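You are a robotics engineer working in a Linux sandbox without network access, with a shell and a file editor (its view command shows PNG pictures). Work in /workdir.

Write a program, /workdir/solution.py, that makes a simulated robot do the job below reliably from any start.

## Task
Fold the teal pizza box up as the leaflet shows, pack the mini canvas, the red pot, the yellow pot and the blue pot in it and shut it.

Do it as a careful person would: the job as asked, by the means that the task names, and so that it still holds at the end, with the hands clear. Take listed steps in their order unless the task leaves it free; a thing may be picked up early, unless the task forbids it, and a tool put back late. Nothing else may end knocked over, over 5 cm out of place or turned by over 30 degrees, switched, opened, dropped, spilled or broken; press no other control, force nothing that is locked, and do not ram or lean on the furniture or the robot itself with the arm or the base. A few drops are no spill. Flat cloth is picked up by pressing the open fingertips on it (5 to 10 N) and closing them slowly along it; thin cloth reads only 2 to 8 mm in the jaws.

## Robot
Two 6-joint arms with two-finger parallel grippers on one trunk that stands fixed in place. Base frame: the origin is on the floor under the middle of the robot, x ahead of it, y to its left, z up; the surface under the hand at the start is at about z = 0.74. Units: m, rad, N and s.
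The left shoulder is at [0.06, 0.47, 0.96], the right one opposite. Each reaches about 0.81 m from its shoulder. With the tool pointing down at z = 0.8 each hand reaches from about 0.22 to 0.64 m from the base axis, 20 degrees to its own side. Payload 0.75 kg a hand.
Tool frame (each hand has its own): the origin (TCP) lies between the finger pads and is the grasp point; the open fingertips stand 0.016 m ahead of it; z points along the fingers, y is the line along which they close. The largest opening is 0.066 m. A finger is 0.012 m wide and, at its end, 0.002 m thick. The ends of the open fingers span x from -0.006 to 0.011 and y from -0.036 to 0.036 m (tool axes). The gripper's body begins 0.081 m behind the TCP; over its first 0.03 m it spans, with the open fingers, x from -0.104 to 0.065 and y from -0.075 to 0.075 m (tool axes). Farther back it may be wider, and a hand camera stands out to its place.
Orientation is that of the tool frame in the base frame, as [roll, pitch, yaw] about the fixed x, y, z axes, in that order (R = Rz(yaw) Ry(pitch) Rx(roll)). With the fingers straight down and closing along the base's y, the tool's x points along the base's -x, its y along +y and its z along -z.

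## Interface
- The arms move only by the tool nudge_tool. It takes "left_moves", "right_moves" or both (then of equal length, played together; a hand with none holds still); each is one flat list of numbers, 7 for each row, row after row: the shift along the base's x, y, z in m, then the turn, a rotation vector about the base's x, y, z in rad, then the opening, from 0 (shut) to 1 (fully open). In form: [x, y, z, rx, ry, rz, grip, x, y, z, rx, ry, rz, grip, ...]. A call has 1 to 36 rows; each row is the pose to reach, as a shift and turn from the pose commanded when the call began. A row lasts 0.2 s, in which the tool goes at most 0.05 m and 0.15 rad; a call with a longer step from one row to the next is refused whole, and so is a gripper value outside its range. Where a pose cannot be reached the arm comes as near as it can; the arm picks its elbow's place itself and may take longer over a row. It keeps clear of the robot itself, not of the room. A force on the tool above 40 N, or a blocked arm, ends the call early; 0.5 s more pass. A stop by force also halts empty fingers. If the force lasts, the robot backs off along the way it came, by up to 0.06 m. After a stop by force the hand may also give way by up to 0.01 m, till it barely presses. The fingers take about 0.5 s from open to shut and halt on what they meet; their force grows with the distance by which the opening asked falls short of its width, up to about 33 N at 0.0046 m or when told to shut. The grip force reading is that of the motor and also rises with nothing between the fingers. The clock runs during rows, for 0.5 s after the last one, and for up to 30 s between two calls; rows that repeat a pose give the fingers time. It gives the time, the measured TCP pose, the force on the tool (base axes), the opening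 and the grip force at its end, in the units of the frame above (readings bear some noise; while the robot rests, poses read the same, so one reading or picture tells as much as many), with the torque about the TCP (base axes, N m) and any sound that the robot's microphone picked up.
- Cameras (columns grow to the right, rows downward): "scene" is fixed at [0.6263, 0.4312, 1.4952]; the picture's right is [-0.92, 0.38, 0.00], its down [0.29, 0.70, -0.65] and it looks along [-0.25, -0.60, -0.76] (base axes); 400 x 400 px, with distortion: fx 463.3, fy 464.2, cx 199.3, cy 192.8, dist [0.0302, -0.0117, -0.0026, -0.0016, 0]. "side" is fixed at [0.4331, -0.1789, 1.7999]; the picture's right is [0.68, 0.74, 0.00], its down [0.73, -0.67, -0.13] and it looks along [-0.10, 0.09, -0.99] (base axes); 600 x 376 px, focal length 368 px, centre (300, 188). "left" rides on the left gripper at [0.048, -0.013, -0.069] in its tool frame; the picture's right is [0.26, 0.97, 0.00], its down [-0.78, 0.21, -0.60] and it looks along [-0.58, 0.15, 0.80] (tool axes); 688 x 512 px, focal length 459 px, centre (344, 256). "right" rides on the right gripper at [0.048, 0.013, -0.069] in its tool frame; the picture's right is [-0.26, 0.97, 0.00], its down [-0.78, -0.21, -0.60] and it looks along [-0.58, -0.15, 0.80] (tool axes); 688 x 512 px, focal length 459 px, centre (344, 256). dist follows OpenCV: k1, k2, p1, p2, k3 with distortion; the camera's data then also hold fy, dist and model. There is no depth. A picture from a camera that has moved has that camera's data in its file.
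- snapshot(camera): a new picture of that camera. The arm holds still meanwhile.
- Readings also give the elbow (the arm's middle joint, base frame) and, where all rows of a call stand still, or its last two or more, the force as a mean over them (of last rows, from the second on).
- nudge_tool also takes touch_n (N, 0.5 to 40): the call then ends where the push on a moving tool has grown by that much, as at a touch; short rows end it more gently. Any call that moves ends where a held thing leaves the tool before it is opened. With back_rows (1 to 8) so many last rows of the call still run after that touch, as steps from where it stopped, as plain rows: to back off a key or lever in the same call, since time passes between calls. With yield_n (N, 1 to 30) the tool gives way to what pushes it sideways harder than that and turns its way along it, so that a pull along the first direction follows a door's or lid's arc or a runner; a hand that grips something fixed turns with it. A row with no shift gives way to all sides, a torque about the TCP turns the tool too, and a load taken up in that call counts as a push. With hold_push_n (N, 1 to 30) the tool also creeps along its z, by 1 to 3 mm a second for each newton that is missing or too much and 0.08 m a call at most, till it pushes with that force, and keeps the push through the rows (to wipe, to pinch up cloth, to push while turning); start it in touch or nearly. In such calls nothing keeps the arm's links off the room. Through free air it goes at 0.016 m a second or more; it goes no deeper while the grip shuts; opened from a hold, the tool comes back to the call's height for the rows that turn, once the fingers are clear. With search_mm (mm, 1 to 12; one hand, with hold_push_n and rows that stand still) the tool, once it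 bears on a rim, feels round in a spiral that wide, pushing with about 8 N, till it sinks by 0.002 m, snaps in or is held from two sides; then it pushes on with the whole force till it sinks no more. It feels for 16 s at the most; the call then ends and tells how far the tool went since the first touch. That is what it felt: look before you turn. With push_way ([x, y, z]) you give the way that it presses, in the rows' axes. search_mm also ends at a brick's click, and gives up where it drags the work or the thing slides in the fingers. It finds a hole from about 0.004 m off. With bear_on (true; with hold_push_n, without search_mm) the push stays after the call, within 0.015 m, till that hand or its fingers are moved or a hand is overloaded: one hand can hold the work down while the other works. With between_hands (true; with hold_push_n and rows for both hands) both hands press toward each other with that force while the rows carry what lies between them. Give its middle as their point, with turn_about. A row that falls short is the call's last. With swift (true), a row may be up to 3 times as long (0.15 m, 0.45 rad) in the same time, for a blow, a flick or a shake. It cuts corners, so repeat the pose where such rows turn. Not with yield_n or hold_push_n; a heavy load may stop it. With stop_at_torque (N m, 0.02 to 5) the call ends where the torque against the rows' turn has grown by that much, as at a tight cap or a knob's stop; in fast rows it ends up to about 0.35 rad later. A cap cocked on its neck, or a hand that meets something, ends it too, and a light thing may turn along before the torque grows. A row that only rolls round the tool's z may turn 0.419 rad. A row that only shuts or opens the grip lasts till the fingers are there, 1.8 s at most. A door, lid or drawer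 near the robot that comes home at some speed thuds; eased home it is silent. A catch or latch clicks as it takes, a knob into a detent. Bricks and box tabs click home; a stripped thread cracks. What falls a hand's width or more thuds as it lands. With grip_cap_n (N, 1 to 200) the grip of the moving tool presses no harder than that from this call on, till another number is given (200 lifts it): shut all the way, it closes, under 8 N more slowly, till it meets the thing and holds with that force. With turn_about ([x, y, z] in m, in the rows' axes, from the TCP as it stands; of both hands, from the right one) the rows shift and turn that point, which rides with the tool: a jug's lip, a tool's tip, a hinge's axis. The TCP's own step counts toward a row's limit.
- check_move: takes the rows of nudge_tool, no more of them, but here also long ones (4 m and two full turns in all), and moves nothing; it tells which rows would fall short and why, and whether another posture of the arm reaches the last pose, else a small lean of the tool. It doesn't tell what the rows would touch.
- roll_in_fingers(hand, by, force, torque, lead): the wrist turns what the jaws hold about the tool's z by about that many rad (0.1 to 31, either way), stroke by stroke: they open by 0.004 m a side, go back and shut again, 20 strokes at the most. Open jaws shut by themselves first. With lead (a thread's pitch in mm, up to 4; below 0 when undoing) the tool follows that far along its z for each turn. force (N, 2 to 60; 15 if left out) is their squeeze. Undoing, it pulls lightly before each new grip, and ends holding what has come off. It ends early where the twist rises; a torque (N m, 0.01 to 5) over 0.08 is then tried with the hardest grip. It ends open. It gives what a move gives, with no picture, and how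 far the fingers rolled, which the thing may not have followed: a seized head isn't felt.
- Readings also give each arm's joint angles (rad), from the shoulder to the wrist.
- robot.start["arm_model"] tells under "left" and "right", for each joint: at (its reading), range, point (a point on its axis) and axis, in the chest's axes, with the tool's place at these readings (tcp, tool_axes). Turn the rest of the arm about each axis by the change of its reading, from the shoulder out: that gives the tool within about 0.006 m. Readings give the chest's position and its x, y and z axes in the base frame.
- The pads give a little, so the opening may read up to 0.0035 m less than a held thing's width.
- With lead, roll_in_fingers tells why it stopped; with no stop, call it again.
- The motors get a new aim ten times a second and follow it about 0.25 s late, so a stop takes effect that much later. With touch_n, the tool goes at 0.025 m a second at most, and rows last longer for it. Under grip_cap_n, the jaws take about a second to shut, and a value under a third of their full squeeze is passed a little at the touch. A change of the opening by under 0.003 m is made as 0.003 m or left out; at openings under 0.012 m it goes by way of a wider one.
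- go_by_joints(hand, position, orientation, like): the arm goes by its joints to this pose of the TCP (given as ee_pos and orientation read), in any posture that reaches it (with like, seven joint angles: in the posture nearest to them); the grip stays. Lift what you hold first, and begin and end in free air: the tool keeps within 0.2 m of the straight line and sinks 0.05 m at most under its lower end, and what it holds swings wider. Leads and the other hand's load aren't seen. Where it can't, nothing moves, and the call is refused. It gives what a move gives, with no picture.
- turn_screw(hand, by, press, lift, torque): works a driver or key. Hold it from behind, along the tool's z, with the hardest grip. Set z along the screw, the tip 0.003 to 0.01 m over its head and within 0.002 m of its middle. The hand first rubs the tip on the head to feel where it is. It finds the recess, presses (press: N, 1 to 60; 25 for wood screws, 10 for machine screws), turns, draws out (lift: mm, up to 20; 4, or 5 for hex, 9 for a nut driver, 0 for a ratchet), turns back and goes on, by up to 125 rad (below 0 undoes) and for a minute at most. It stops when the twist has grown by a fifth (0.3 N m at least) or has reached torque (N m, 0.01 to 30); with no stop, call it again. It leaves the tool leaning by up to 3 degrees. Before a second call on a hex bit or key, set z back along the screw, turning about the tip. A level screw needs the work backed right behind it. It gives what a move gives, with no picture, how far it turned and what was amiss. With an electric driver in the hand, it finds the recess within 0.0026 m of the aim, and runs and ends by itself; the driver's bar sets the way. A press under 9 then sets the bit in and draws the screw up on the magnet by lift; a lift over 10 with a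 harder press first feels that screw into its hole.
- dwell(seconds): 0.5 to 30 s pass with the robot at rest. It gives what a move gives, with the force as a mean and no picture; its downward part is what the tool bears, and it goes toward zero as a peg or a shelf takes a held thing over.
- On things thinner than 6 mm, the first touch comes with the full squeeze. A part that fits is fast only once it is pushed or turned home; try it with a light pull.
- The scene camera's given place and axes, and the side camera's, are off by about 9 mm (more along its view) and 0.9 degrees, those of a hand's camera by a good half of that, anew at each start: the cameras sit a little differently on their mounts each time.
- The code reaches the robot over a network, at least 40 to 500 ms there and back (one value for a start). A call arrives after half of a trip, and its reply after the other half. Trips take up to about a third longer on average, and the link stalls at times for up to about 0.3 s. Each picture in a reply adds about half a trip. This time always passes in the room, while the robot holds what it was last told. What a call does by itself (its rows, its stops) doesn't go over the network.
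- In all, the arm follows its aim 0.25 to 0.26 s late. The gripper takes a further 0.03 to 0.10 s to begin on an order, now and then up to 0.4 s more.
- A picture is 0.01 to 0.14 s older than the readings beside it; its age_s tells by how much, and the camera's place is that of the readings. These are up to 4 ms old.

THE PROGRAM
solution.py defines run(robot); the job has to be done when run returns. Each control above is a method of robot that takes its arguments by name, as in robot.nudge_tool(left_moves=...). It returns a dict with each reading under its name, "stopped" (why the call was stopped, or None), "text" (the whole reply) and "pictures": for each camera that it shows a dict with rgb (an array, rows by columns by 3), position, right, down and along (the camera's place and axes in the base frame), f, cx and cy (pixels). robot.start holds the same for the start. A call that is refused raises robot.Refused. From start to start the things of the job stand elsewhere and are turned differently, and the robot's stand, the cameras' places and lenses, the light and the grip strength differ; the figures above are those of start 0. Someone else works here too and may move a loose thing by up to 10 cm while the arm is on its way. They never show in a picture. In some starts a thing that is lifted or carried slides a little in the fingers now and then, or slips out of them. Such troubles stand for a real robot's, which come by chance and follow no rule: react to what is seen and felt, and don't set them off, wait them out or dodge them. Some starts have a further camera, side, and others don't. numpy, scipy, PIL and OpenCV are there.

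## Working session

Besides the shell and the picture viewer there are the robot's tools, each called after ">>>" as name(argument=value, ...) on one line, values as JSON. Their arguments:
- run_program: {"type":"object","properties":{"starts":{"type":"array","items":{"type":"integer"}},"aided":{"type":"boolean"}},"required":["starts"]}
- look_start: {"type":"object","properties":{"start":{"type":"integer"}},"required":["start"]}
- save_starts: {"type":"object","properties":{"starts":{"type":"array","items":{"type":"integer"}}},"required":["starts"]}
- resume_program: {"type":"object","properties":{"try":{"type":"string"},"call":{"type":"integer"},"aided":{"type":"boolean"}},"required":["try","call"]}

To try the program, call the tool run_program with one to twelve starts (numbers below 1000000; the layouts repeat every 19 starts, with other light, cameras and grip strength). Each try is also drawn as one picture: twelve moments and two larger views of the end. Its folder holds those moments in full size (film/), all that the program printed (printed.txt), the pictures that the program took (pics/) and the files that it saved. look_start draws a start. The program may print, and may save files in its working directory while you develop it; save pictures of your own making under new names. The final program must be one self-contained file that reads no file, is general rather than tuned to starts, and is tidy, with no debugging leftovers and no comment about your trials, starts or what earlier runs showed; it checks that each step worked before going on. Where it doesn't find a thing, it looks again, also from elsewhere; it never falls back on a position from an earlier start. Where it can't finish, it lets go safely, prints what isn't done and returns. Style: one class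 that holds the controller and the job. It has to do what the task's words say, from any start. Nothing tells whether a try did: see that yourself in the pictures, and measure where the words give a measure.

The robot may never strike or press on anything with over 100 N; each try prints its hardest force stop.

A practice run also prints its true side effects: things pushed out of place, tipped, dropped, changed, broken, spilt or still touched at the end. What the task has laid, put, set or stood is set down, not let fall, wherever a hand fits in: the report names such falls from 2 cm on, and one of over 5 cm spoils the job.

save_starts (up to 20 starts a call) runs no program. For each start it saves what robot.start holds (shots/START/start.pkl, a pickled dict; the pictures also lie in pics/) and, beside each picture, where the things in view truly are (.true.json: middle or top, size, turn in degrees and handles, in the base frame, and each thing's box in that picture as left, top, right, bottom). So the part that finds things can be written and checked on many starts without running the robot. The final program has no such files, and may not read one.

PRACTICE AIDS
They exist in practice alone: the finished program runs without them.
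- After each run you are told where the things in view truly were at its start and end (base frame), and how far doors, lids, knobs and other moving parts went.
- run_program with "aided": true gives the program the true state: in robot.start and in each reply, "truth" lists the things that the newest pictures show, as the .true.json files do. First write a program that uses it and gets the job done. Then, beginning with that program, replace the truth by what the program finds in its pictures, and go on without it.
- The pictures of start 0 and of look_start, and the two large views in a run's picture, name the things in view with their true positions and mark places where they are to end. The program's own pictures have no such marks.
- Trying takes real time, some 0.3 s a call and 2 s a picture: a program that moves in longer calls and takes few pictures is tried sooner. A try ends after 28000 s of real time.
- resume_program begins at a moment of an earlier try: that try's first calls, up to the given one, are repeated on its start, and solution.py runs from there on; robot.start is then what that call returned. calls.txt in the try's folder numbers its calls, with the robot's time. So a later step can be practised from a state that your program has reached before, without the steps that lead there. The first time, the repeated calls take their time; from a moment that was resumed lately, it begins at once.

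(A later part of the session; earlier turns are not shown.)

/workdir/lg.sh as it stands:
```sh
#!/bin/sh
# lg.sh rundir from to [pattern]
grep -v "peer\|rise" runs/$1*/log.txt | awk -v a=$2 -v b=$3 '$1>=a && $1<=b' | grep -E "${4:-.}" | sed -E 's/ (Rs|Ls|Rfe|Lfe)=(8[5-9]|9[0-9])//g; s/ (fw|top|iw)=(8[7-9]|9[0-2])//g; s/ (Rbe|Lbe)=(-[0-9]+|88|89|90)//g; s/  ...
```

```bash
cd /workdir && cat src/c_see.py src/d_look.py
```

```text
    # --------------------------------------------------------------------------- the filter

    def assume(self, place, value, spread):
        """Replace what is known of a part of the state."""
        index = np.atleast_1d(np.arange(STATE_SIZE)[place])
        self.cov[index, :] = self.cov[:, index] = 0
        self.mean[index] = value
        self.cov[index, index] = np.square(spread)

    def disturb(self, distance, turn):
        """Allow for the box having slid on the table."""
        self.cov[PLACE, PLACE] += np.square([distance, distance, turn])

    def slacken(self, names, spread):
        """Allow for these creases having given a little."""
        for name in names:
            self.cov[CREASE[name], CREASE[name]] += spread ** 2

    def expect(self, angles, spread):
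        for name, angle in angles.items():
            self.assume(CREASE[name], angle, spread)

    def angle(self, name):
        return self.mean[CREASE[name]]

    def doubt(self, name):
        return np.sqrt(self.cov[CREASE[name], CREASE[name]])

    def view(self, camera, reply=None):
        """A picture, with its teal parts and the parts that the hand's own fingers leave free."""
        picture = (reply or self.call('snapshot', camera=camera))['pictures'][camera]
        view = SimpleNamespace(camera=camera, picture=picture, teal=tealness(picture['rgb']),
                               card=tealness(picture['rgb'], 4))
        if camera in SIDE:
            view.joints, view.opening = self.joints(camera), self.width(camera)
        self.mask_robot(view)
        return view

    def mask_robot(self, view):
        """Mark the pixels that the robot's beam and the camera's own hand leave free."""
        view.free = np.zeros(view.teal.shape, np.float32)
        view.free[2:-2, 2:-2] = 1
        for face in BEAM:
            cv2.fillPoly(view.free, [np.int32(np.clip(self.pixels(view, face), -9000, 9000))], 0)
        if view.camera in SIDE:
            errors = np.sqrt(np.diag(self.cov)[ERRORS[view.camera]][9:12])
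            for side in (-1, 1):
                outline = finger_outline(view.opening, side)
                outline[[0, 4]] += (outline[[0, 4]] - outline[[1, 3]]) * 0.4
                pixels = np.int32(project(view.picture, carry(self.tip_in_camera(view, self.mean), outline)))
                cv2.fillConvexPoly(view.free, cv2.convexHull(pixels), 0)
                cv2.polylines(view.free, [pixels], False, 0, int(14 + 12 * errors.min()))

    def tip_in_camera(self, view, states):
        mount = CAMERA_MOUNT[view.camera] @ rigid(states[..., ERRORS[view.camera]][..., 9:])
        return np.linalg.inv(mount) @ TIP

    def camera_pose(self, view, states):
        errors = states[..., ERRORS[view.camera]]
        if view.camera in SIDE:
            return (self.tcp(view.camera, view.joints, states) @ rigid(states[..., JITTER])
                    @ CAMERA_MOUNT[view.camera] @ rigid(errors[..., 9:]))
        picture, given = view.picture, np.eye(4)
        given[:3] = np.c_[picture['right'], picture['down'], picture['along'], picture['position'] * 1000]
        return given @ rigid(errors)

    def pixels(self, view, points):
        """Where points of the room show in a picture."""
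        return project(view.picture, carry(np.linalg.inv(self.camera_pose(view, self.mean)), points))

    def panels_in_camera(self, view, states):
        return np.linalg.inv(self.camera_pose(view, states))[..., None, :, :] @ panel_poses(states)

    def evidence(self, view):
        """For each pixel, how much it speaks for card (1) or against it (-1)."""
        dark = view.picture['rgb'].max(-1) < 60
        against = np.where(view.teal < -0.06, 1.0, np.where(dark, 0.1, 0.4))
        return np.float32(np.where(view.teal > 0.1, 1.0, -against) * view.free)

    def silhouettes(self, view, states, shrink):
        """The box as the picture would show it in each of these states, drawn small."""
        poses = self.panels_in_camera(view, states)
        rings = [np.int32(np.clip(project(view.picture, carry(poses[:, k], ring)), -4000, 4000) * 16 / shrink - 6)
                 for k, ring in enumerate(RINGS)]
        for outlines in zip(*rings):
            drawing = np.zeros(np.array(view.teal.shape) // shrink, np.uint8)
            for outline in outlines:
                cv2.fillPoly(drawing, [outline], 1, shift=4)
            yield drawing

    def visible_edges(self, view, state):
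        """Pairs of points along the edges where card should show against something else."""
        poses = self.panels_in_camera(view, state)
        eye = np.linalg.inv(poses)[EDGES.panel, :3, 3]
        points = EDGES.points + np.sign(eye[:, 2:]) * HALF_CARD * Z
        sight = (eye - points) / length(eye - points)[:, None]
        probe = np.maximum(length(eye - points) * 2.5 / view.picture['f'], 1)[:, None] * EDGES.normals
        inside, outside = (first_face(poses, np.zeros(3), on_panels(poses, EDGES.panel, points + probe * k))
                           for k in (-1, 1))
        cut_shows = EDGES.cut & ((sight * EDGES.normals).sum(1) * 2 * HALF_CARD > length(probe))
        seen = on_panels(poses, EDGES.panel, points)
        keep = ((abs(inside - 1) < 0.01) & (abs(sight[:, 2]) > 0.25) & (seen[:, 2] > 40)
                & (np.isinf(outside) | cut_shows & (outside > 1.02))
                & (sample(view.free, project(view.picture, seen)) > 0.99))
        along = np.cross(Z, EDGES.normals) * np.sign(eye[:, 2:])
        return EDGES.panel[keep], np.stack([points, points + along])[:, keep]

    def edge_offsets(self, view, pixels, normals, radius, card):
        """How far along each normal the nearest strong end of the teal lies, and how strong it is."""
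        offsets = np.arange(-np.ceil(radius.max()) - 3, np.ceil(radius.max()) + 4)
        line = pixels[:, None] + normals[:, None] * offsets[:, None]
        teal = sample(view.card, line)
        inner, outer = teal[:, :-4], teal[:, 4:]
        strength = np.clip((inner - outer) / 0.3, 0, None) * (inner > 0.08) * (outer < 0.08)
        if card:
            free = sample(view.free, line)
            strength *= free[:, :-4] * free[:, 4:] * np.clip(0.3 - outer / 0.06, 0.3, 1)
        drop = np.maximum(teal[:, 1:-3] - teal[:, 3:-1], 0)
        offsets = offsets[2:-2]
        score = np.minimum(strength, 1) * drop * np.exp(-np.square(offsets / radius[:, None]))
        best = np.clip((score * (abs(offsets) <= radius[:, None])).argmax(1), 1, len(offsets) - 2)
        rows, near = np.arange(len(pixels))[:, None], best[:, None] + (-1, 0, 1)
        weights = np.square(drop[rows, near]) + 1e-9
        found = (offsets[near] * weights).sum(1) / weights.sum(1)
        return found, np.minimum(strength[rows[:, 0], best], 1) * (abs(found) <= radius)

    def root(self):
        """Matrix that turns independent unit errors into errors of the state."""
        values, vectors = np.linalg.eigh(self.cov)
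        return (vectors * np.sqrt(np.abs(values)))[:, values > 1e-10]

    def fit_edges(self, view, edges_of, root, guess, card=True):
        """Fit edges of the model to a picture. Gives the state, its covariance and the match."""
        radius = None
        for _ in range(9):
            state = self.mean + root @ guess
            place, noise = edges_of(state)
            if len(noise) < 12:
                return None
            ends = project(view.picture, place(state))
            normals = (ends[1] - ends[0])[:, ::-1] * (-1, 1)
            normals /= length(normals)[:, None] + 1e-9
            moved = project(view.picture, place(state + 0.01 * root.T))[:, 0]
            slopes = ((moved - ends[0]) * normals).sum(-1).T / 0.01
            radius = (min(2.5 * np.percentile(length(slopes), 90), 20 if card else 70)
                      if radius is None else radius * 0.7)
            reach = np.clip(3 * length(slopes), 4, max(radius, 4))
            found, strength = self.edge_offsets(view, ends[0], normals, reach, card)
            target = found + slopes @ guess
            for scale in (1, 0.5, 0.3):
                miss = target - slopes @ guess
                weights = strength / (1 + np.square(miss / (reach * scale))) ** 2 / np.square(noise)
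                information = np.eye(len(guess)) + slopes.T @ (slopes * weights[:, None])
                guess = np.linalg.solve(information, slopes.T @ (weights * target))
        matched = (strength > 0.15) & (abs(target - slopes @ guess) < 2.5)
        return SimpleNamespace(mean=self.mean + root @ guess, cov=root @ np.linalg.solve(information, root.T),
                               matched=matched.sum(), share=matched.mean(), surprise=length(guess))

    def fit_outline(self, view, root):
        """Search the likely states for one whose silhouette covers the teal of the picture."""
        def dots(states):
            seen = on_panels(self.panels_in_camera(view, states), DOTS.panel, DOTS.points)
            return project(view.picture, seen)

        pixels = dots(self.mean)
        shown = sample(view.free, pixels) > 0
        slopes = (dots(self.mean + 0.01 * root.T) - pixels)[:, shown].reshape(root.shape[1], -1) / 0.01
        ways, sizes, _ = np.linalg.svd(slopes / np.sqrt(shown.sum() + 1), full_matrices=False)
        ways = ways[:, sizes > 1.5]
        if not ways.size:
            return np.zeros(root.shape[1])
        shrink = 4 if view.camera in SIDE else 2
        evidence = cv2.resize(self.evidence(view), np.flip(view.teal.shape) // shrink, interpolation=cv2.INTER_AREA)
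        random = np.random.default_rng(0)
        centre, spread = np.zeros(ways.shape[1]), np.eye(ways.shape[1]) * 1.5
        for _ in range(9):
            trials = np.vstack([centre, random.multivariate_normal(centre, spread, 160)])
            drawings = self.silhouettes(view, self.mean + trials @ (root @ ways).T, shrink)
            scores = np.array([np.vdot(evidence, drawing) for drawing in drawings]) - 6 * length(trials) ** 2
            best = trials[np.argsort(-scores)[:20]]
            spread = 0.15 * spread + 0.85 * (best - centre).T @ (best - centre) / len(best)
            centre = best.mean(0)
        return ways @ centre

    def absorb(self, view):
        """Update the state from the box's edges in a picture. Gives how well they fitted."""
        def edges_of(state):
            panels, ends = self.visible_edges(view, state)

            def place(states):
                return on_panels(self.panels_in_camera(view, states)[..., None, :, :, :], panels, ends)
            return place, np.hypot(1.5 * view.picture['f'] / length(place(state)[0]), 1.5)

        self.assume(JITTER, 0, [0.7] * 3 + [0.2] * 3)
        root = self.root()
        fits = [self.fit_edges(view, edges_of, root, guess)
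                for guess in (np.zeros(root.shape[1]), self.fit_outline(view, root))]
        fit = max(filter(None, fits), key=lambda fit: fit.matched - fit.surprise ** 2 / 2, default=None)
        fitted = fit is not None and fit.matched >= 20 and fit.share > 0.5
        if fitted:
            self.mean, self.cov = fit.mean, fit.cov
        self.assume(JITTER, 0, 0)
        return fit.matched * fit.share if fitted else 0

    def absorb_fingers(self, view):
        """Learn how the camera sits from the open fingers, once card has shown all round them."""
        arm = self.arms[view.camera]
        if arm.sighted or view.opening < OPEN - 1:
            return
        arm.backdrop = np.maximum(arm.backdrop, view.teal)
        ends = []
        for side in (-1, 1):
            corners = finger_outline(view.opening, side)
            for start, end, reach in ((1, 0, 0.5), (2, 3, 1), (3, 4, 0.5)):
                way = corners[end] - corners[start]
                points = corners[start] + np.linspace(0.1, 0.9, 10)[:, None] * way * reach
                ends.append([points, points + way / length(way) * side * (start - end)])
        ends = np.concatenate(ends, 1)

        def place(states):
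            return carry(self.tip_in_camera(view, states)[..., None, :, :], ends)

        root = self.root()
        fit = self.fit_edges(SimpleNamespace(picture=view.picture, card=arm.backdrop),
                             lambda state: (place, np.full(ends.shape[1], 3.0)), root,
                             np.zeros(root.shape[1]), card=False)
        if fit.share > 0.8:
            self.mean, self.cov, arm.sighted = fit.mean, fit.cov, True
            self.mask_robot(view)

    def search_box(self, views, centre, spans):
        """The likeliest places and turns of the box, folded as it is believed to be."""
        state = self.mean.copy()
        state[BOX] = 0
        dots = on_panels(panel_poses(state), DOTS.panel, DOTS.points)[::2]
        maps = [cv2.GaussianBlur(self.evidence(view), (0, 0), 3) for view in views]

        def ranked(middle, reach, steps):
            axes = (mid + np.arange(-span, span + 1, step) for mid, span, step in zip(middle, reach, steps))
            grid = np.stack(np.meshgrid(*axes), -1).reshape(-1, 3)
            scores = []
            for part in np.array_split(grid, len(grid) // 500 + 1):
                points = carry(laid(part), dots)
                scores += list(sum(sample(evidence, self.pixels(view, points)).mean(1)
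                                   for view, evidence in zip(views, maps)))
            return grid[np.argsort(scores)[::-1]]

        places, rest = [], ranked(centre, spans, (20, 20, 8))
        while len(rest) and len(places) < 4:
            places.append(ranked(rest[0], (20, 20, 8), (5, 5, 2))[0])
            rest = rest[abs(wrap(rest[:, 2] - rest[0, 2])) > 28]
        return places

    def suppose_box(self, place):
        self.assume(BOX, (place[0], place[1], TABLE, 0, 0, place[2]), (25, 25, 0.3, 0.05, 0.05, 6))

    def choose(self, guesses, views, least):
        """Adopt the guess that fits the pictures best, if those of the hands fit so well at least."""
        before, outcomes = (self.mean, self.cov), []
        for guess in guesses:
            self.mean, self.cov = before[0].copy(), before[1].copy()
            guess()
            fits = [self.absorb(view) * (view.camera in SIDE) for view in views]
            outcomes.append((sum(fits), self.mean, self.cov))
        fit, *after = max(outcomes, key=lambda outcome: outcome[0])
        self.mean, self.cov = after if fit > least else before
        return fit > least

    def choose_place(self, places, views):
        return self.choose([partial(self.suppose_box, place) for place in places], views, 40 * len(views))

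    def spot(self, view, name, near=None):
        """How well a thing shows in a picture (from 1 up it does), and the pose of its top."""
        thing = THINGS[name]
        low, size = ((190, -280), (540, 780)) if near is None else (near[:2] - 130, (260, 260))
        x, y = np.mgrid[:size[0], :size[1]] + np.reshape(low, (2, 1, 1))
        points = np.stack([x, y, np.full(x.shape, TABLE + thing.height)], -1)
        pixels = self.pixels(view, points)
        top = sample(np.float32(view.picture['rgb']), pixels)
        sharp = length(points - self.camera_pose(view, self.mean)[:3, 3]) < 1.2 * view.picture['f']
        usable = cv2.distanceTransform(np.uint8(sample(view.free, pixels) * sharp > 0.9), cv2.DIST_L2, 3) > 18
        score, cell, turn = spot_pot(top, usable, thing.colour) if thing.colour else spot_canvas(top, usable)
        return score, shift(points[tuple(cell)]) @ spin(Z, turn)
    # --------------------------------------------------------------------------- looking

    def park(self, hand):
        """Take a hand up and aside, where it is out of the other's way."""
        box, place = self.box_points(), REST[hand].copy()
        place[2] = box[length((box - place)[:, :2]) < 170, 2].max(initial=place[2] - 70) + 70
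        if length(self.goal(hand)[:3, 3] - place) > 20:
            self.rise(hand, 90)
            self.glide(hand, Aim(shift(place) @ tool(20 * SIDE[hand])))

    def make_room(self, hand, point):
        """Park the other hand if it is idle and near a point that this hand is to go to."""
        other = OTHER[hand]
        if not self.arms[other].busy and length(self.goal(other)[:2, 3] - point[:2]) < 300:
            self.park(other)

    def peer(self, hand, target, look, height, lean=0, roll=0):
        """Take a picture of a point over the open fingers, from as near this pose as is safe."""
        target = np.asarray(target, float)
        point = target + height * (Z - heading(look) * np.tan(np.radians(SIGHT + lean)))
        for _ in range(30):
            pose = shift(point) @ spin(heading(look), roll) @ tool(look, lean, look + 180)
            if inside(AIRSPACE, point) and self.reaches(hand, pose):
                break
            point = point + 0.05 * (REST[hand] - point) * (1, 1, 0)
            sight = target - point
            if length(sight[:2]) > 30:
                look = bearing(sight)
            lean = np.clip(np.degrees(np.arctan2(length(sight[:2]), height)) - SIGHT, -20, 30)
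        self.make_room(hand, point)
        self.glide(hand, Aim(pose, OPEN))
        self.move(hand, Aim(pose))
        return self.view(hand)

    def in_room(self, x, y, z=0):
        """A point of the box frame."""
        return carry(box_pose(self.mean), (x, y, z))

    def box_place(self):
        return self.mean[PLACE]

    def box_points(self):
        return on_panels(panel_poses(self.mean), DOTS.panel, DOTS.points)

    def blank_middle(self):
        """Middle of the part of the blank that doesn't lie under the robot's beam."""
        points = self.box_points()
        return points[points[:, 0] > min(230, points[:, 0].max() - 50)].mean(0)

    def find_blank(self):
        """Find the blank in the fixed camera's picture and make sure of it from close by."""
        for hand in SIDE:
            self.park(hand)
        views = [self.view(camera, self.robot.start) for camera in SIDE] + [self.view('scene')]
        for hand, looks in (('right', (40, -20)), ('left', (-50, -10)), ('right', (-70, 100))):
            places = self.search_box(views, (400, -100, 0), (200, 240, 176))
            self.suppose_box(places[0])
            near = [self.peer(hand, self.blank_middle(), look, 190) for look in looks]
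            for view in near:
                self.absorb_fingers(view)
            views += near
            if self.choose_place(self.search_box(views, (400, -100, 0), (200, 240, 176)), near):
                return
        raise Setback('the blank is not to be seen')

    def track_box(self, *views):
        """Update the state from these pictures; search round about if the box has moved far.

        Crease angles that are suspected besides the expected ones are tried too.
        """
        guesses = [partial(self.expect, angles, 7) for angles in [{}] + self.suspicions]
        if self.choose(guesses, views, 25):
            self.suspicions = []
            return
        sights = [(hand, look) for hand, look in (('right', 30), ('left', -50)) if not self.arms[hand].busy]
        for hand, _ in sights:
            self.park(hand)
        scene = self.view('scene')
        views = [self.peer(hand, self.in_room(0, 0), look, 220) for hand, look in sights]
        if not (self.choose(guesses, views, 50 * len(views)) or self.choose_place(
                self.search_box([scene, *views], self.box_place(), (120, 120, 48)), views)):
            raise Setback('the box is not to be seen')
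        self.suspicions = []

    def calibrate(self, hand):
        """Look at the flat blank in many postures, to learn the errors of an arm and its camera."""
        side = SIDE[hand]
        for x, y, look, height, lean, roll in (
                (0, 0, 50, 190, 0, 0), (0, 0, 60, 100, 0, 0), (60, 0, 0, 130, -15, 15),
                (-60, 0, 90, 130, 15, -15), (0, 0, 130, 150, 0, 0), (0, 50, -30, 150, 0, 0),
                (0, 0, -90, 120, -10, 0), (0, 0, 50, 60, 25, 0)):
            target = self.in_room(x, (y + 30) * side + 20)
            view = self.peer(hand, target, look * side, height, lean, roll)
            self.absorb_fingers(view)
            self.absorb(view)

    def survey(self, name):
        """Search the table for a thing, and note the other things that show on the way."""
        sightings = []
        for hand, x, y, look in islice(self.outlooks, len(OUTLOOKS)):
            view = self.peer(hand, (x, y, TABLE), look, 210)
            finds = {other: self.spot(view, other) for other in THINGS if other not in self.places}
            self.places.update({other: pose for other, (score, pose) in finds.items() if score > 1})
            if name in self.places:
                return
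            sightings.append(finds[name])
        if not self.confirm(name, max(sightings, key=lambda sighting: sighting[0])[1][:3, 3]):
            raise Setback(f'the {name} is not to be seen')

    def confirm(self, name, point, hand=None):
        """Look for a thing from close by and note its pose. Tells whether it is near that point."""
        for turn in (0, -50, -100):
            eye = hand or min(SIDE, key=lambda side: length(SHOULDER[side] - point))
            look = np.clip(bearing(point - SHOULDER[eye]), -90, 20) + turn
            score, pose = self.spot(self.peer(eye, point, look, 100), name, point)
            if score > 1 and length(pose[:3, 3] - point) < 25:
                self.places[name], self.last_eye = pose, eye
                return True
            if score > 1:
                point = pose[:3, 3]
            elif turn:
                break
        return False

    def locate(self, name, hand=None):
        """Find out exactly where a thing lies now."""
        for _ in range(3):
            if name not in self.places:
                self.survey(name)
            if self.confirm(name, self.places.pop(name)[:3, 3], hand):
                return
        raise Setback(f'the {name} is not to be seen from close by')
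```

```bash
cd /workdir && for s in 150 144 166 156; do echo == $s; n=$(grep "STEP 15" runs/086_start$s/log.txt | cut -d' ' -f1); W=190 ./lg.sh 086_start$s $n $((n+45)) "bring_lid|tuck|shut|SETB|!!" | head -24; done
```

```text
== 150
604 bring_lid_over:1961 l[3 -88 54] e[3 -2 -1] o0.0/7 | 396,-8,165 lid=2 Rw=87 flap=70
606 bring_lid_over:1967 l[3 -88 54] e[3 -2 -1] o0.0/7 r[1 309 46] e[1 -1 2] o65.8/0 | 396,-8,165 top=93 iw=86 lid=2 Lw=88 flap=70
607 bring_lid_over:1968 l[2 -87 54] e[2 -1 -1] o0.0/8 r[1 76 139] e[1 0 1] o37.5/0 | 396,-8,165 top=93 iw=86 bw=90 lid=19 Rw=87 Lw=88 flap=69
608 bring_lid_over:1969 l[3 -88 54] e[3 -2 -1] o0.0/8 r[0 15 88] e[0 1 -1] o0.0/26 | 396,-8,165 top=93 iw=86 bw=90 lid=66 Rw=88 Lw=88 flap=69
609 tuck_flap:1973 l[2 -117 95] e[2 1 -3] o0.0/8 | 410,34,167 t14 top=94 iw=86 bw=90 lid=66 Rw=88 flap=69
610 tuck_flap:1975 l[-2 -106 93] e[-2 -10 -3] o0.0/8 r[-1 15 87] e[-1 1 -2] o0.0/26 | 412,22,168 t13 top=94 iw=86 bw=90 lid=70 Rw=88 flap=70
611 tuck_flap:1975 l[-10 -100 75] e[-10 -28 -7] o0.0/9 r[-9 20 84] e[-9 7 0] o0.0/26 | 418,7,168 t7 top=94 iw=86 bw=90 lid=68 Rw=88 flap=75
612 tuck_flap:1975 l[-11 -100 54] e[-11 -25 -5] o0.0/9 r[-10 15 77] e[-10 6 4] o0.0/26 | 418,1,168 Rbe=91 top=94 iw=86 bw=91 lid=69 Rw=88 flap=85
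613 !! stopped in row 2 (right hand): the force on the tool passed its limit at 40 N (the readings are from after the stop); the commanded pose is now the measured one []
613 tuck_flap:1975 l[-12 -102 54] e[0 0 0] o0.0/8 r[-10 12 79] e[0 0 0] o3.0/1 | 419,2,168 Rbe=92 top=94 iw=86 bw=90 lid=69 Rw=88 flap=84
613 SETBACK stopped in row 2 (right hand): the force on the tool passed its limit at 40 N (the readings are from after the stop); the commanded pose is now the measured one ['shut:1989', 'tu
== 144
607 bring_lid_over:1961 l[2 -88 54] e[2 -2 -1] o0.0/15 | 387,-12,165 lid=3 Rw=87 Lw=87 flap=69
609 bring_lid_over:1967 l[2 -88 54] e[2 -2 -1] o0.0/16 r[-2 309 45] e[-2 -1 1] o66.0/0 | 387,-12,165 lid=3 Rw=87 Lw=87 flap=69
610 bring_lid_over:1968 l[2 -88 54] e[2 -2 -1] o0.0/16 r[1 75 139] e[1 0 1] o37.2/0 | 387,-12,165 bw=90 lid=20 Rw=87 Lw=87 flap=68
611 bring_lid_over:1969 l[2 -87 54] e[2 -1 -1] o0.0/15 r[-1 15 89] e[-1 0 0] o0.0/17 | 387,-12,165 bw=90 lid=66 Rw=87 Lw=88 flap=68
612 tuck_flap:1973 l[3 -117 95] e[3 1 -3] o0.0/16 | 401,30,167 t14 bw=90 lid=66 Rw=87 Lw=88 flap=68
613 tuck_flap:1975 l[-2 -105 95] e[-2 -9 -1] o0.0/16 r[0 15 88] e[0 0 -1] o0.0/18 | 403,18,167 t14 bw=90 lid=70 Rw=88 Lw=88 flap=69
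614 tuck_flap:1975 l[-11 -101 75] e[-11 -29 -7] o0.0/17 r[-7 18 85] e[-7 6 1] o0.0/17 | 407,5,166 t7 bw=90 lid=69 Rw=88 Lw=88 flap=74
615 tuck_flap:1975 l[-1 -81 55] e[-1 -6 -4] o0.0/14 r[-2 7 80] e[-2 -2 6] o0.0/18 | 403,10,168 bw=90 lid=67 Rw=88 Lw=88 flap=122
616 tuck_flap:1975 l[1 -81 53] e[1 -4 -6] o0.0/14 r[-1 4 75] e[-1 -3 13] o0.0/17 | 403,11,168 bw=90 lid=71 Rw=88 Lw=88 flap=128
617 tuck_flap:1976 l[-1 -140 89] e[-1 0 -1] o0.0/15 | 403,11,168 bw=87 lid=85 Rw=88 flap=92
618 shut:1994 r[0 9 51] e[0 2 -3] o0.0/18 | 403,10,168 bw=88 lid=94 Rw=88 flap=85
619 pause:shut | 403,10,168 bw=88 lid=94 Rw=88 flap=85
620 shut:1996 r[2 7 113] e[2 0 -2] o0.0/17 | 403,10,168 bw=88 lid=94 Rw=88 flap=85
== 166
723 bring_lid_over:1961 l[3 -88 55] e[3 -2 0] o0.0/12 | 390,-8,165 top=82 iw=97 Rw=87 flap=69
725 bring_lid_over:1967 l[4 -88 54] e[4 -2 -1] o0.0/13 r[1 310 45] e[1 0 0] o65.7/0 | 390,-8,165 top=82 iw=97 Lw=87 flap=69
726 bring_lid_over:1968 l[4 -87 54] e[4 -1 -1] o0.0/12 r[1 74 138] e[1 -2 1] o37.5/0 | 390,-8,165 top=82 iw=97 bw=90 lid=20 Rw=87 Lw=87 flap=69
727 bring_lid_over:1969 l[4 -87 54] e[4 -1 -1] o0.0/13 r[2 15 89] e[2 0 0] o0.6/0 | 390,-8,165 top=82 iw=97 bw=90 lid=65 Rw=89 Lw=87 flap=69
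728 tuck_flap:1973 l[1 -116 98] e[1 2 0] o0.0/13 | 390,-8,165 top=82 iw=97 bw=90 lid=65 Rw=89 Lw=87 flap=69
729 tuck_flap:1975 l[3 -91 97] e[3 5 1] o0.0/13 r[1 14 87] e[1 0 -2] o0.9/1 | 390,-8,165 top=82 iw=97 bw=90 lid=66 Rw=89 Lw=87 flap=74
730 tuck_flap:1975 l[-1 -71 83] e[-1 1 1] o0.0/13 r[1 14 82] e[1 2 -2] o0.6/1 | 389,-15,165 top=82 iw=97 bw=86 lid=76 Rw=89 Lw=87 flap=97
731 tuck_flap:1975 l[1 -72 61] e[1 3 2] o0.0/13 r[2 12 70] e[2 3 -4] o0.6/0 | 387,-19,165 top=82 iw=97 bw=87 lid=84 Rw=89 Lw=88 flap=92
732 tuck_flap:1975 l[2 -72 60] e[2 5 1] o0.0/13 r[2 10 58] e[2 3 -4] o0.6/0 | 387,-19,165 top=82 iw=97 lid=90 Rw=88 Lw=88 flap=89
733 tuck_flap:1976 l[-1 -141 88] e[-1 -1 -2] o0.0/13 | 387,-19,165 top=82 iw=97 bw=88 lid=90 Rw=88 Lw=88 flap=89
734 shut:1994 r[2 10 50] e[2 4 -4] o0.0/0 | 388,-19,165 top=82 iw=97 bw=88 lid=94 Rw=88 Lw=88 flap=86
735 pause:shut | 388,-19,165 top=82 iw=97 bw=88 lid=94 Rw=88 Lw=88 flap=86
736 shut:1996 r[2 6 113] e[2 -1 -2] o0.6/0 | 388,-19,165 top=82 iw=97 lid=94 Rw=88 Lw=88 flap=86
== 156
633 bring_lid_over:1961 l[4 -87 54] e[4 -1 -1] o0.0/11 | 393,-8,165 top=85 iw=94 Rw=87 flap=68
635 bring_lid_over:1967 l[3 -87 55] e[3 -1 0] o0.0/11 r[1 311 45] e[1 1 1] o65.8/0 | 393,-8,165 top=85 iw=94 Lw=87 flap=68
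636 bring_lid_over:1968 l[3 -87 55] e[3 -1 0] o0.0/11 r[0 76 138] e[0 0 0] o37.8/0 | 393,-9,165 top=85 iw=94 bw=90 lid=20 Rw=87 Lw=87 flap=68
637 bring_lid_over:1969 l[3 -87 54] e[3 -1 -1] o0.0/11 r[-1 15 90] e[-1 0 0] o0.0/26 | 393,-9,165 top=86 iw=93 bw=90 lid=64 Rw=87 Lw=88 flap=68
638 tuck_flap:1973 l[0 -117 98] e[0 1 0] o0.0/11 | 393,-8,165 top=86 iw=93 bw=90 lid=65 Rw=87 Lw=88 flap=68
639 tuck_flap:1975 l[2 -90 99] e[2 6 3] o0.0/11 r[-1 14 88] e[-1 0 -1] o0.0/26 | 393,-8,165 top=86 iw=93 bw=90 lid=65 Rw=87 Lw=88 flap=76
640 tuck_flap:1975 l[2 -67 84] e[2 5 2] o0.0/11 r[1 13 80] e[1 1 -3] o0.0/26 | 389,-21,166 top=86 iw=93 lid=78 Rw=88 Lw=88 flap=88
641 tuck_flap:1975 l[1 -74 61] e[1 1 2] o0.0/11 r[1 9 78] e[1 0 4] o0.0/26 | 389,-22,166 top=86 iw=93 lid=75 Rw=88 Lw=88 flap=92
642 tuck_flap:1975 l[-2 -78 61] e[-2 -1 2] o0.0/11 r[-3 4 78] e[-3 -3 16] o0.0/26 | 393,-18,166 lid=75 Rw=88 Lw=88 flap=92
643 tuck_flap:1976 l[1 -140 89] e[1 0 -1] o0.0/11 | 394,-16,166 bw=91 lid=75 Rw=88 Lw=88 flap=92
644 shut:1994 r[-2 5 56] e[-2 -1 2] o0.0/25 | 392,-20,166 bw=89 lid=88 Rw=88 Lw=88 flap=25
645 pause:shut | 392,-20,166 bw=89 lid=89 Rw=88 Lw=88 flap=14
646 shut:1996 r[1 7 112] e[1 0 -2] o0.0/26 | 392,-19,166 lid=72 Rw=87 Lw=88 flap=35
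```

```bash
cd /workdir && sed -n 1,260p src/a_head.py
```

```text
"""Fold a pizza box from its flat blank, pack a canvas and three pots in it and shut it.

Lengths are in mm, forces in N and angles in degrees; only the arms' joint angles are in rad.
Poses are 4 x 4 matrices. The box frame lies under the middle of the base panel, with y toward
the lid. The tip frame has the tool's axes and lies midway between the ends of the fingers.

One Kalman filter holds the errors of the arms and cameras, the pose of the box and the angles
of its creases. Every picture updates it by fitting the edges of a jointed model of the blank.
"""
import re
from collections import namedtuple
from contextlib import suppress
from functools import partial
from itertools import cycle, islice, product
from types import SimpleNamespace

import cv2
import numpy as np
from scipy.spatial.distance import cdist
from scipy.spatial.transform import Rotation

X, Y, Z = np.eye(3)
TABLE = 740.0


# ------------------------------------------------------------------------------- geometry

def shift(vector):
    """Translation by a vector, or by each of an array of vectors."""
    vector = np.asarray(vector, float)
    pose = np.tile(np.eye(4), vector.shape[:-1] + (1, 1))
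    pose[..., :3, 3] = vector
    return pose


def spin(axis, angle=1.0):
    """Rotation about an axis by an angle, or by a rotation vector; takes arrays too."""
    vector = np.asarray(angle, float)[..., None] * axis
    pose = shift(np.zeros(vector.shape))
    turns = Rotation.from_rotvec(vector.reshape(-1, 3), degrees=True)
    pose[..., :3, :3] = turns.as_matrix().reshape(vector.shape + (3,))
    return pose


def rigid(six):
    """Pose from a shift and a rotation vector."""
    return shift(six[..., :3]) @ spin(six[..., 3:])


def about(point, axis, angle):
    """Rotation about a line through a point."""
    return shift(point) @ spin(axis, angle) @ shift(-np.asarray(point, float))


def carry(pose, points):
    """Points moved by a pose. An array of poses gives one set of points for each."""
    moved = np.asarray(points, float) @ np.swapaxes(pose[..., :3, :3], -1, -2)
    return moved + (pose[:3, 3] if pose.ndim == 2 else pose[..., None, :3, 3])


def difference(start, end):
    """Shift and rotation vector that lead from one pose to another, in the outer axes."""
    turn = Rotation.from_matrix(end[:3, :3] @ start[:3, :3].T).as_rotvec(degrees=True)
    return end[:3, 3] - start[:3, 3], turn


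def between(start, end, part):
    """The pose so far along the straight way from one pose to another."""
    offset, turn = difference(start, end)
    return shift(start[:3, 3] + offset * part) @ spin(turn, part) @ shift(-start[:3, 3]) @ start


def sin(angle):
    return np.sin(np.radians(angle))


def cos(angle):
    return np.cos(np.radians(angle))


def heading(angle):
    """Level unit vector that points this way."""
    return np.array([cos(angle), sin(angle), 0.0])


def bearing(vector):
    """The way a vector points, seen from above."""
    return np.degrees(np.arctan2(vector[1], vector[0]))


def wrap(angle):
    return (angle + 180) % 360 - 180


def length(vectors):
    return np.linalg.norm(vectors, axis=-1)


def inside(polygon, point, margin=0.0):
    """Whether a point, seen from above, lies so far inside a polygon."""
    return cv2.pointPolygonTest(np.float32(polygon), (float(point[0]), float(point[1])), True) >= margin


def laid(place):
    """Pose on the table from x, y and a turn; takes an array of places too."""
    place = np.asarray(place, float)
    return shift(place * (1, 1, 0) + TABLE * Z) @ spin(Z, place[..., 2])


def gap(points, others):
    """Least distance between two sets of points, seen from above."""
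    return cdist(np.atleast_2d(points)[:, :2], others[:, :2]).min(initial=np.inf)


def tool(look, lean=0.0, behind=0.0):
    """Fingers down, the camera looking along `look`, the wrist leaning toward `behind`."""
    return spin(np.cross(Z, heading(behind)), lean) @ spin(Z, look) @ spin(Y, 180)


def jaws(point, pointing, closing):
    """Pose of the tips at a point, from the way the fingers point and the line they close along."""
    pose = shift(point)
    pose[:3, :3] = np.c_[np.cross(closing, pointing), closing, pointing]
    return pose


# ------------------------------------------------------------------------------- the robot

SIDE = {'left': -1, 'right': 1}
OTHER = {'left': 'right', 'right': 'left'}
SHOULDER = {hand: np.array([60.0, -470.0 * side, 960.0]) for hand, side in SIDE.items()}
UPPER_ARM, ELBOW_BEND, FOREARM, WRIST_TO_TCP = 305.8, 0.1956, 300.1, 199.8
JOINT_LOW = np.array([-3.05, -1.81, 0.25, -3.05, 0.05, -3.05])
JOINT_HIGH = np.array([3.05, 1.22, 3.10, 3.05, 2.19, 3.05])
JOINT_STIFFNESS = np.array([43, 265, 227, 10, 37, 10]) * 1000.0
OPEN, UPRIGHT_REACH = 66.0, 600.0
TIP = shift((4.0, 0.0, 14.7))
CAMERA_MOUNT = {
    hand: np.array([[-0.2556 * side, -0.7757, -0.5768, 48.0],
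                    [0.9668, -0.2050 * side, -0.1527 * side, 12.6 * side],
                    [0.0, -0.5968, 0.8024, -70.0],
                    [0.0, 0.0, 0.0, 1.0]]) for hand, side in SIDE.items()}
# Outline of one finger as its camera sees it, in the tip frame, y counted outward from its pad.
FINGER = np.array([(14.5, 19.5, -45), (4.8, 0.8, 0), (4.8, 0.3, 0), (-4.8, 0.3, 0), (-13.1, 0.3, -45)])

# Top and front of the beam that carries the arms and overhangs the table.
BEAM = [np.vstack([np.linspace((195, -600, 835), (195, 600, 835), 40),
                   np.linspace((x, 600, z), (x, -600, z), 40)]) for x, z in ((-200, 835), (195, 785))]
SIGHT = 28.0  # how far ahead of the fingers' line the camera sees past their ends
REST = {hand: np.array([310.0, -270.0 * side, 970.0]) for hand, side in SIDE.items()}
# Where the tips may hover: in front of the robot's beam and short of the back of the table.
AIRSPACE = [(260, 450), (540, 450), (540, -220), (350, -420), (260, -420)]

# A waypoint: pose of the tip frame, opening (None keeps it) and the wrench to exert there.
Aim = namedtuple('Aim', 'pose opening wrench', defaults=(None, np.zeros(6)))


def arm_frames(hand, joints):
    """The frames of the six joints and of the TCP; takes an array of postures too."""
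    side, q = SIDE[hand], np.moveaxis(np.degrees(joints), -1, 0)
    bend = np.degrees(ELBOW_BEND)
    frames = [shift(SHOULDER[hand]) @ spin(Z, side * q[0])]
    for link in (spin(Y, q[1] + bend), shift(UPPER_ARM * Z) @ spin(Y, q[2] - bend),
                 shift(FOREARM * Z) @ spin(Z, side * q[3]), spin(Y, q[4]), spin(Z, side * q[5]),
                 shift(WRIST_TO_TCP * Z)):
        frames.append(frames[-1] @ link)
    return frames


def arm_joints(hand, tcp):
    """The elbow-up posture for a pose of the TCP, or None if it lies too far away."""
    side = SIDE[hand]
    wrist = tcp[:3, 3] - WRIST_TO_TCP * tcp[:3, 2] - SHOULDER[hand]
    fold = (wrist @ wrist - UPPER_ARM ** 2 - FOREARM ** 2) / (2 * UPPER_ARM * FOREARM)
    if fold > 1:
        return None
    swing, elbow = np.arctan2(wrist[1], wrist[0]), np.arccos(fold)
    upper = (np.arctan2(length(wrist[:2]), wrist[2])
             - np.arctan2(FOREARM * np.sin(elbow), UPPER_ARM + FOREARM * fold))
    rest = (spin(Z, np.degrees(swing)) @ spin(Y, np.degrees(upper + elbow))).T @ tcp
    return np.array([side * swing, upper - ELBOW_BEND, elbow + ELBOW_BEND,
                     side * np.arctan2(rest[1, 2], rest[0, 2]), np.arccos(min(rest[2, 2], 1)),
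                     side * np.arctan2(rest[2, 1], -rest[2, 0])])


def joint_lag(hand, joints, wrench=np.zeros(6)):
    """How far the joints trail their command under gravity and a wrench on the TCP,
    and how much further friction holds them back."""
    frames = arm_frames(hand, joints)
    axes = np.array([frame[:3, k] for frame, k in zip(frames, (2, 1, 1, 2, 1, 2))])
    axes *= np.array([SIDE[hand], 1, 1, SIDE[hand], 1, SIDE[hand]])[:, None]
    origins = np.array([frame[:3, 3] for frame in frames[:6]])
    shoulder, elbow, wrist = origins[1:4]

    def torque(point, force):
        return (np.cross(point - origins, force) * axes).sum(1)

    weight = (torque(0.3 * shoulder + 0.7 * elbow, -7.8 * Z) * (np.arange(6) <= 1)
              + torque((elbow + wrist) / 2, -6.9 * Z) * (np.arange(6) <= 2)
              + torque(wrist + 80 * frames[5][:3, 2], -7.8 * Z)) / 1000
    sag = (np.array([0, 3.9, 0, 0, 0.5, 0]) + np.array([0, 2.3, 2.9, 14, 17, 0]) * weight) / 1000
    give = (torque(frames[6][:3, 3], wrench[:3]) + axes @ wrench[3:]) / JOINT_STIFFNESS
    friction = np.array([5, 3.5 + 1.1 * abs(weight[1]), 7.5, 2.5, 2.3, 4.6]) / 1000
    return give - sag, friction


def within_hand(points, opening, margin):
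    """Which of these points of the tip frame lie within a margin of the fingers or the gripper."""
    x, y, depth = np.moveaxis(points * (1, 1, -1), -1, 0)
    fingers = (depth > -margin) & (abs(x) < 6 + depth / 4 + margin) & (abs(y) < opening / 2 + 0.42 * depth + margin)
    body = (depth > 95 - margin) & (abs(x + 23) < 85 + margin) & (abs(y) < 75 + margin)
    return (fingers & (depth < 95) | body) & (depth < 260)


def finger_outline(opening, side):
    """Corners of one finger's outline in the tip frame."""
    return (FINGER + Y * opening / 2) * (1, side, 1)


# ------------------------------------------------------------------------------- the blank

# A panel turns about the line through `hinge`, lifting the edge that lies `outward` of it.
Panel = namedtuple('Panel', 'parent hinge outward outline')
HALF_CARD = 1.4
SIDE_HINGE, EAR_HINGE, END_HINGE, WALL, ROOF, WING_HINGE, LID = 86.5, 88.3, 91.5, 51.3, 6.9, 82.0, 173.1


def blank_panels():
    """The panels of the flat blank in the box frame, each after the one it hangs on."""
    def both(half):
        return half + [(-x, y) for x, y in reversed(half)]

    panels = {
        'base': Panel(None, None, None, both([(86.5, -91.5), (86.5, 91.5)])),
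        'front wall': Panel('base', -91.5 * Y, -Y, both([(87.8, -142.5), (87.8, -91.5)])),
        'wall top': Panel('front wall', -142.5 * Y, -Y, both([(83.5, -149.4), (83.5, -142.5)])),
        'inner wall': Panel('wall top', -149.4 * Y, -Y, both(
            [(30, -199), (31, -201.7), (63, -201.7), (64, -199), (81, -199), (83.4, -149.4)])),
        'back wall': Panel('base', 91.5 * Y, Y, both([(86.5, 91.5), (86.5, 142.8)])),
        'lid': Panel('back wall', 142.8 * Y, Y, both([(82.3, 142.8), (82.3, 315.9)])),
        'flap': Panel('lid', 315.9 * Y, Y, both([(77.5, 315.9), (65.5, 358)]))}
    side = [(86.5, -88.3), (137.8, -88.3), (137.8, 88.3), (86.5, 88.3)]
    ear = [(89.5, 88.3), (136, 88.3), (136, 127.5), (126, 148), (89.5, 148)]
    wing = [(82.3, 150.5), (90, 152), (100, 158.5), (108, 168), (125, 198.5), (125, 293), (82.3, 312)]
    for name, x in (('left', -1), ('right', 1)):
        panels[f'{name} side'] = Panel('base', SIDE_HINGE * x * X, x * X, np.multiply(side, (x, 1)))
        panels[f'{name} wing'] = Panel('lid', WING_HINGE * x * X, x * X, np.multiply(wing, (x, 1)))
        for end, y in (('front', -1), ('back', 1)):
            panels[f'{name} {end} ear'] = Panel(f'{name} side', EAR_HINGE * y * Y, y * Y,
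                                                np.multiply(ear, (x, y)))
    return panels


PANELS = blank_panels()
SLOTS = [np.multiply([(29, -86.5), (65.7, -86.5), (65.7, -82), (29, -82)], (x, 1)) for x in (-1, 1)]
CHART_CORNER, CHART_SCALE = np.array([-150, -215]), 4


def blank_chart():
    """Raster of the flat blank that holds each panel's number, and -1 where there is no card."""
```

```bash
cd /workdir && n=$(grep "STEP 14" runs/086_start143/log.txt | cut -d' ' -f1); W=170 ./lg.sh 086_start143 $n 830 | head -90
```

```text
689 s 88 left yellow pot near 13.3 [-3. 1.]
689 STEP 14 packing the yellow pot t=1258 wall=1750 cpu=31 | 417,19,164 top=82 iw=97 Rw=86 flap=70 e(-3,1,0.1,t-0) top+7 iw-7 Rw+5
692 v 89 left 58 e(-3,1,0.2,t-0) top+7 iw-7
695 s 90 left blue pot near 14.2 [-1. 2.]
695 T blue pot left [569. 111. 745.] [392. 69. 748.] lean 10
697 s 91 left blue pot near 13.1 [0. 4.]
698 transfer:1213 l[-120 -129 30] e[1 -1 1] o58.0/0 | 417,19,164 top=82 iw=97 Rw=86 Lw=87 flap=70
700 transfer:1215 l[-125 -129 5] e[-1 0 0] o58.0/0 | 417,19,164 top=82 iw=97 Rw=86 Lw=87 flap=70
701 transfer:1216 l[-126 -129 4] e[-1 0 -1] o38.2/15 | 417,19,164 top=82 iw=97 Rw=86 Lw=87 flap=70
702 transfer:1220 l[35 -42 68] e[1 0 -2] o38.2/14 | 417,19,164 top=82 iw=97 flap=70
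704 transfer:1223 l[36 -43 6] e[2 -2 -1] o38.2/14 | 417,19,164 top=82 iw=97 bw=34 flap=70
705 transfer:1228 l[37 -43 6] e[3 -2 -2] o49.1/0 | 417,19,164 top=82 iw=97 bw=34 flap=70
706 transfer:1229 l[33 -48 107] e[-1 -2 0] o49.1/0 | 417,19,164 top=82 iw=97 flap=70
709 v 92 left 58 e(-3,1,0.4,t-0) top+7 iw-7
712 s 93 left blue pot near 0.4 [7. -16.]
715 s 94 left blue pot near 0.8 [4. -16.]
755 s 106 left blue pot near 0.0 [4. -16.]
758 s 107 left blue pot near 0.7 [1. -15.]
758 SETBACK the blue pot is not to be seen ['pack:1939', 'bring:1268', 'locate:1138', 'survey:1117'] | 417,19,164 top=82 iw=97 flap=70
759 <lambda>:2010 l[-15 -53 121] e[-1 -1 1] o65.9/0 | 417,19,164 top=82 iw=97 flap=70
760 <lambda>:2011 l[-14 -54 163] e[-1 -2 -2] o65.9/0 | 417,19,164 top=82 iw=97 Rw=86 flap=70
763 <lambda>:2010 r[26 307 231] e[2 0 0] o65.9/0 | 417,19,164 top=82 iw=97 bw=34 Rw=86 Lw=87 flap=70
764 <lambda>:2011 r[26 307 274] e[2 0 -2] o65.9/0 | 417,19,164 top=82 iw=97 Rw=86 Lw=87 flap=70
769 v 108 left 80 e(-4,3,0.7,t-0) top+7 iw-7
809 s 120 left blue pot near 0.2 [10. -16.]
812 s 121 left blue pot near 0.7 [5. -15.]
812 SETBACK the blue pot is not to be seen ['pack:1939', 'bring:1268', 'locate:1138', 'survey:1117'] | 417,19,164 top=82 iw=97 Rw=86 flap=70
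813 <lambda>:2010 l[19 -72 120] e[-2 0 0] o65.9/0 | 417,19,164 top=82 iw=97 Rw=86 flap=70
814 <lambda>:2011 l[21 -73 164] e[-1 -1 -1] o65.9/0 | 417,19,164 top=82 iw=97 Rw=86 flap=70
817 <lambda>:2010 r[21 311 232] e[0 1 0] o65.9/0 | 417,19,164 top=82 iw=97 bw=34 Rw=86 Lw=87 flap=70
818 <lambda>:2011 r[21 312 276] e[-1 2 0] o65.9/0 | 417,19,164 top=82 iw=97 Rw=86 Lw=87 flap=70
823 v 122 left 80 e(-3,2,0.7,t-0) top+7 iw-7
```

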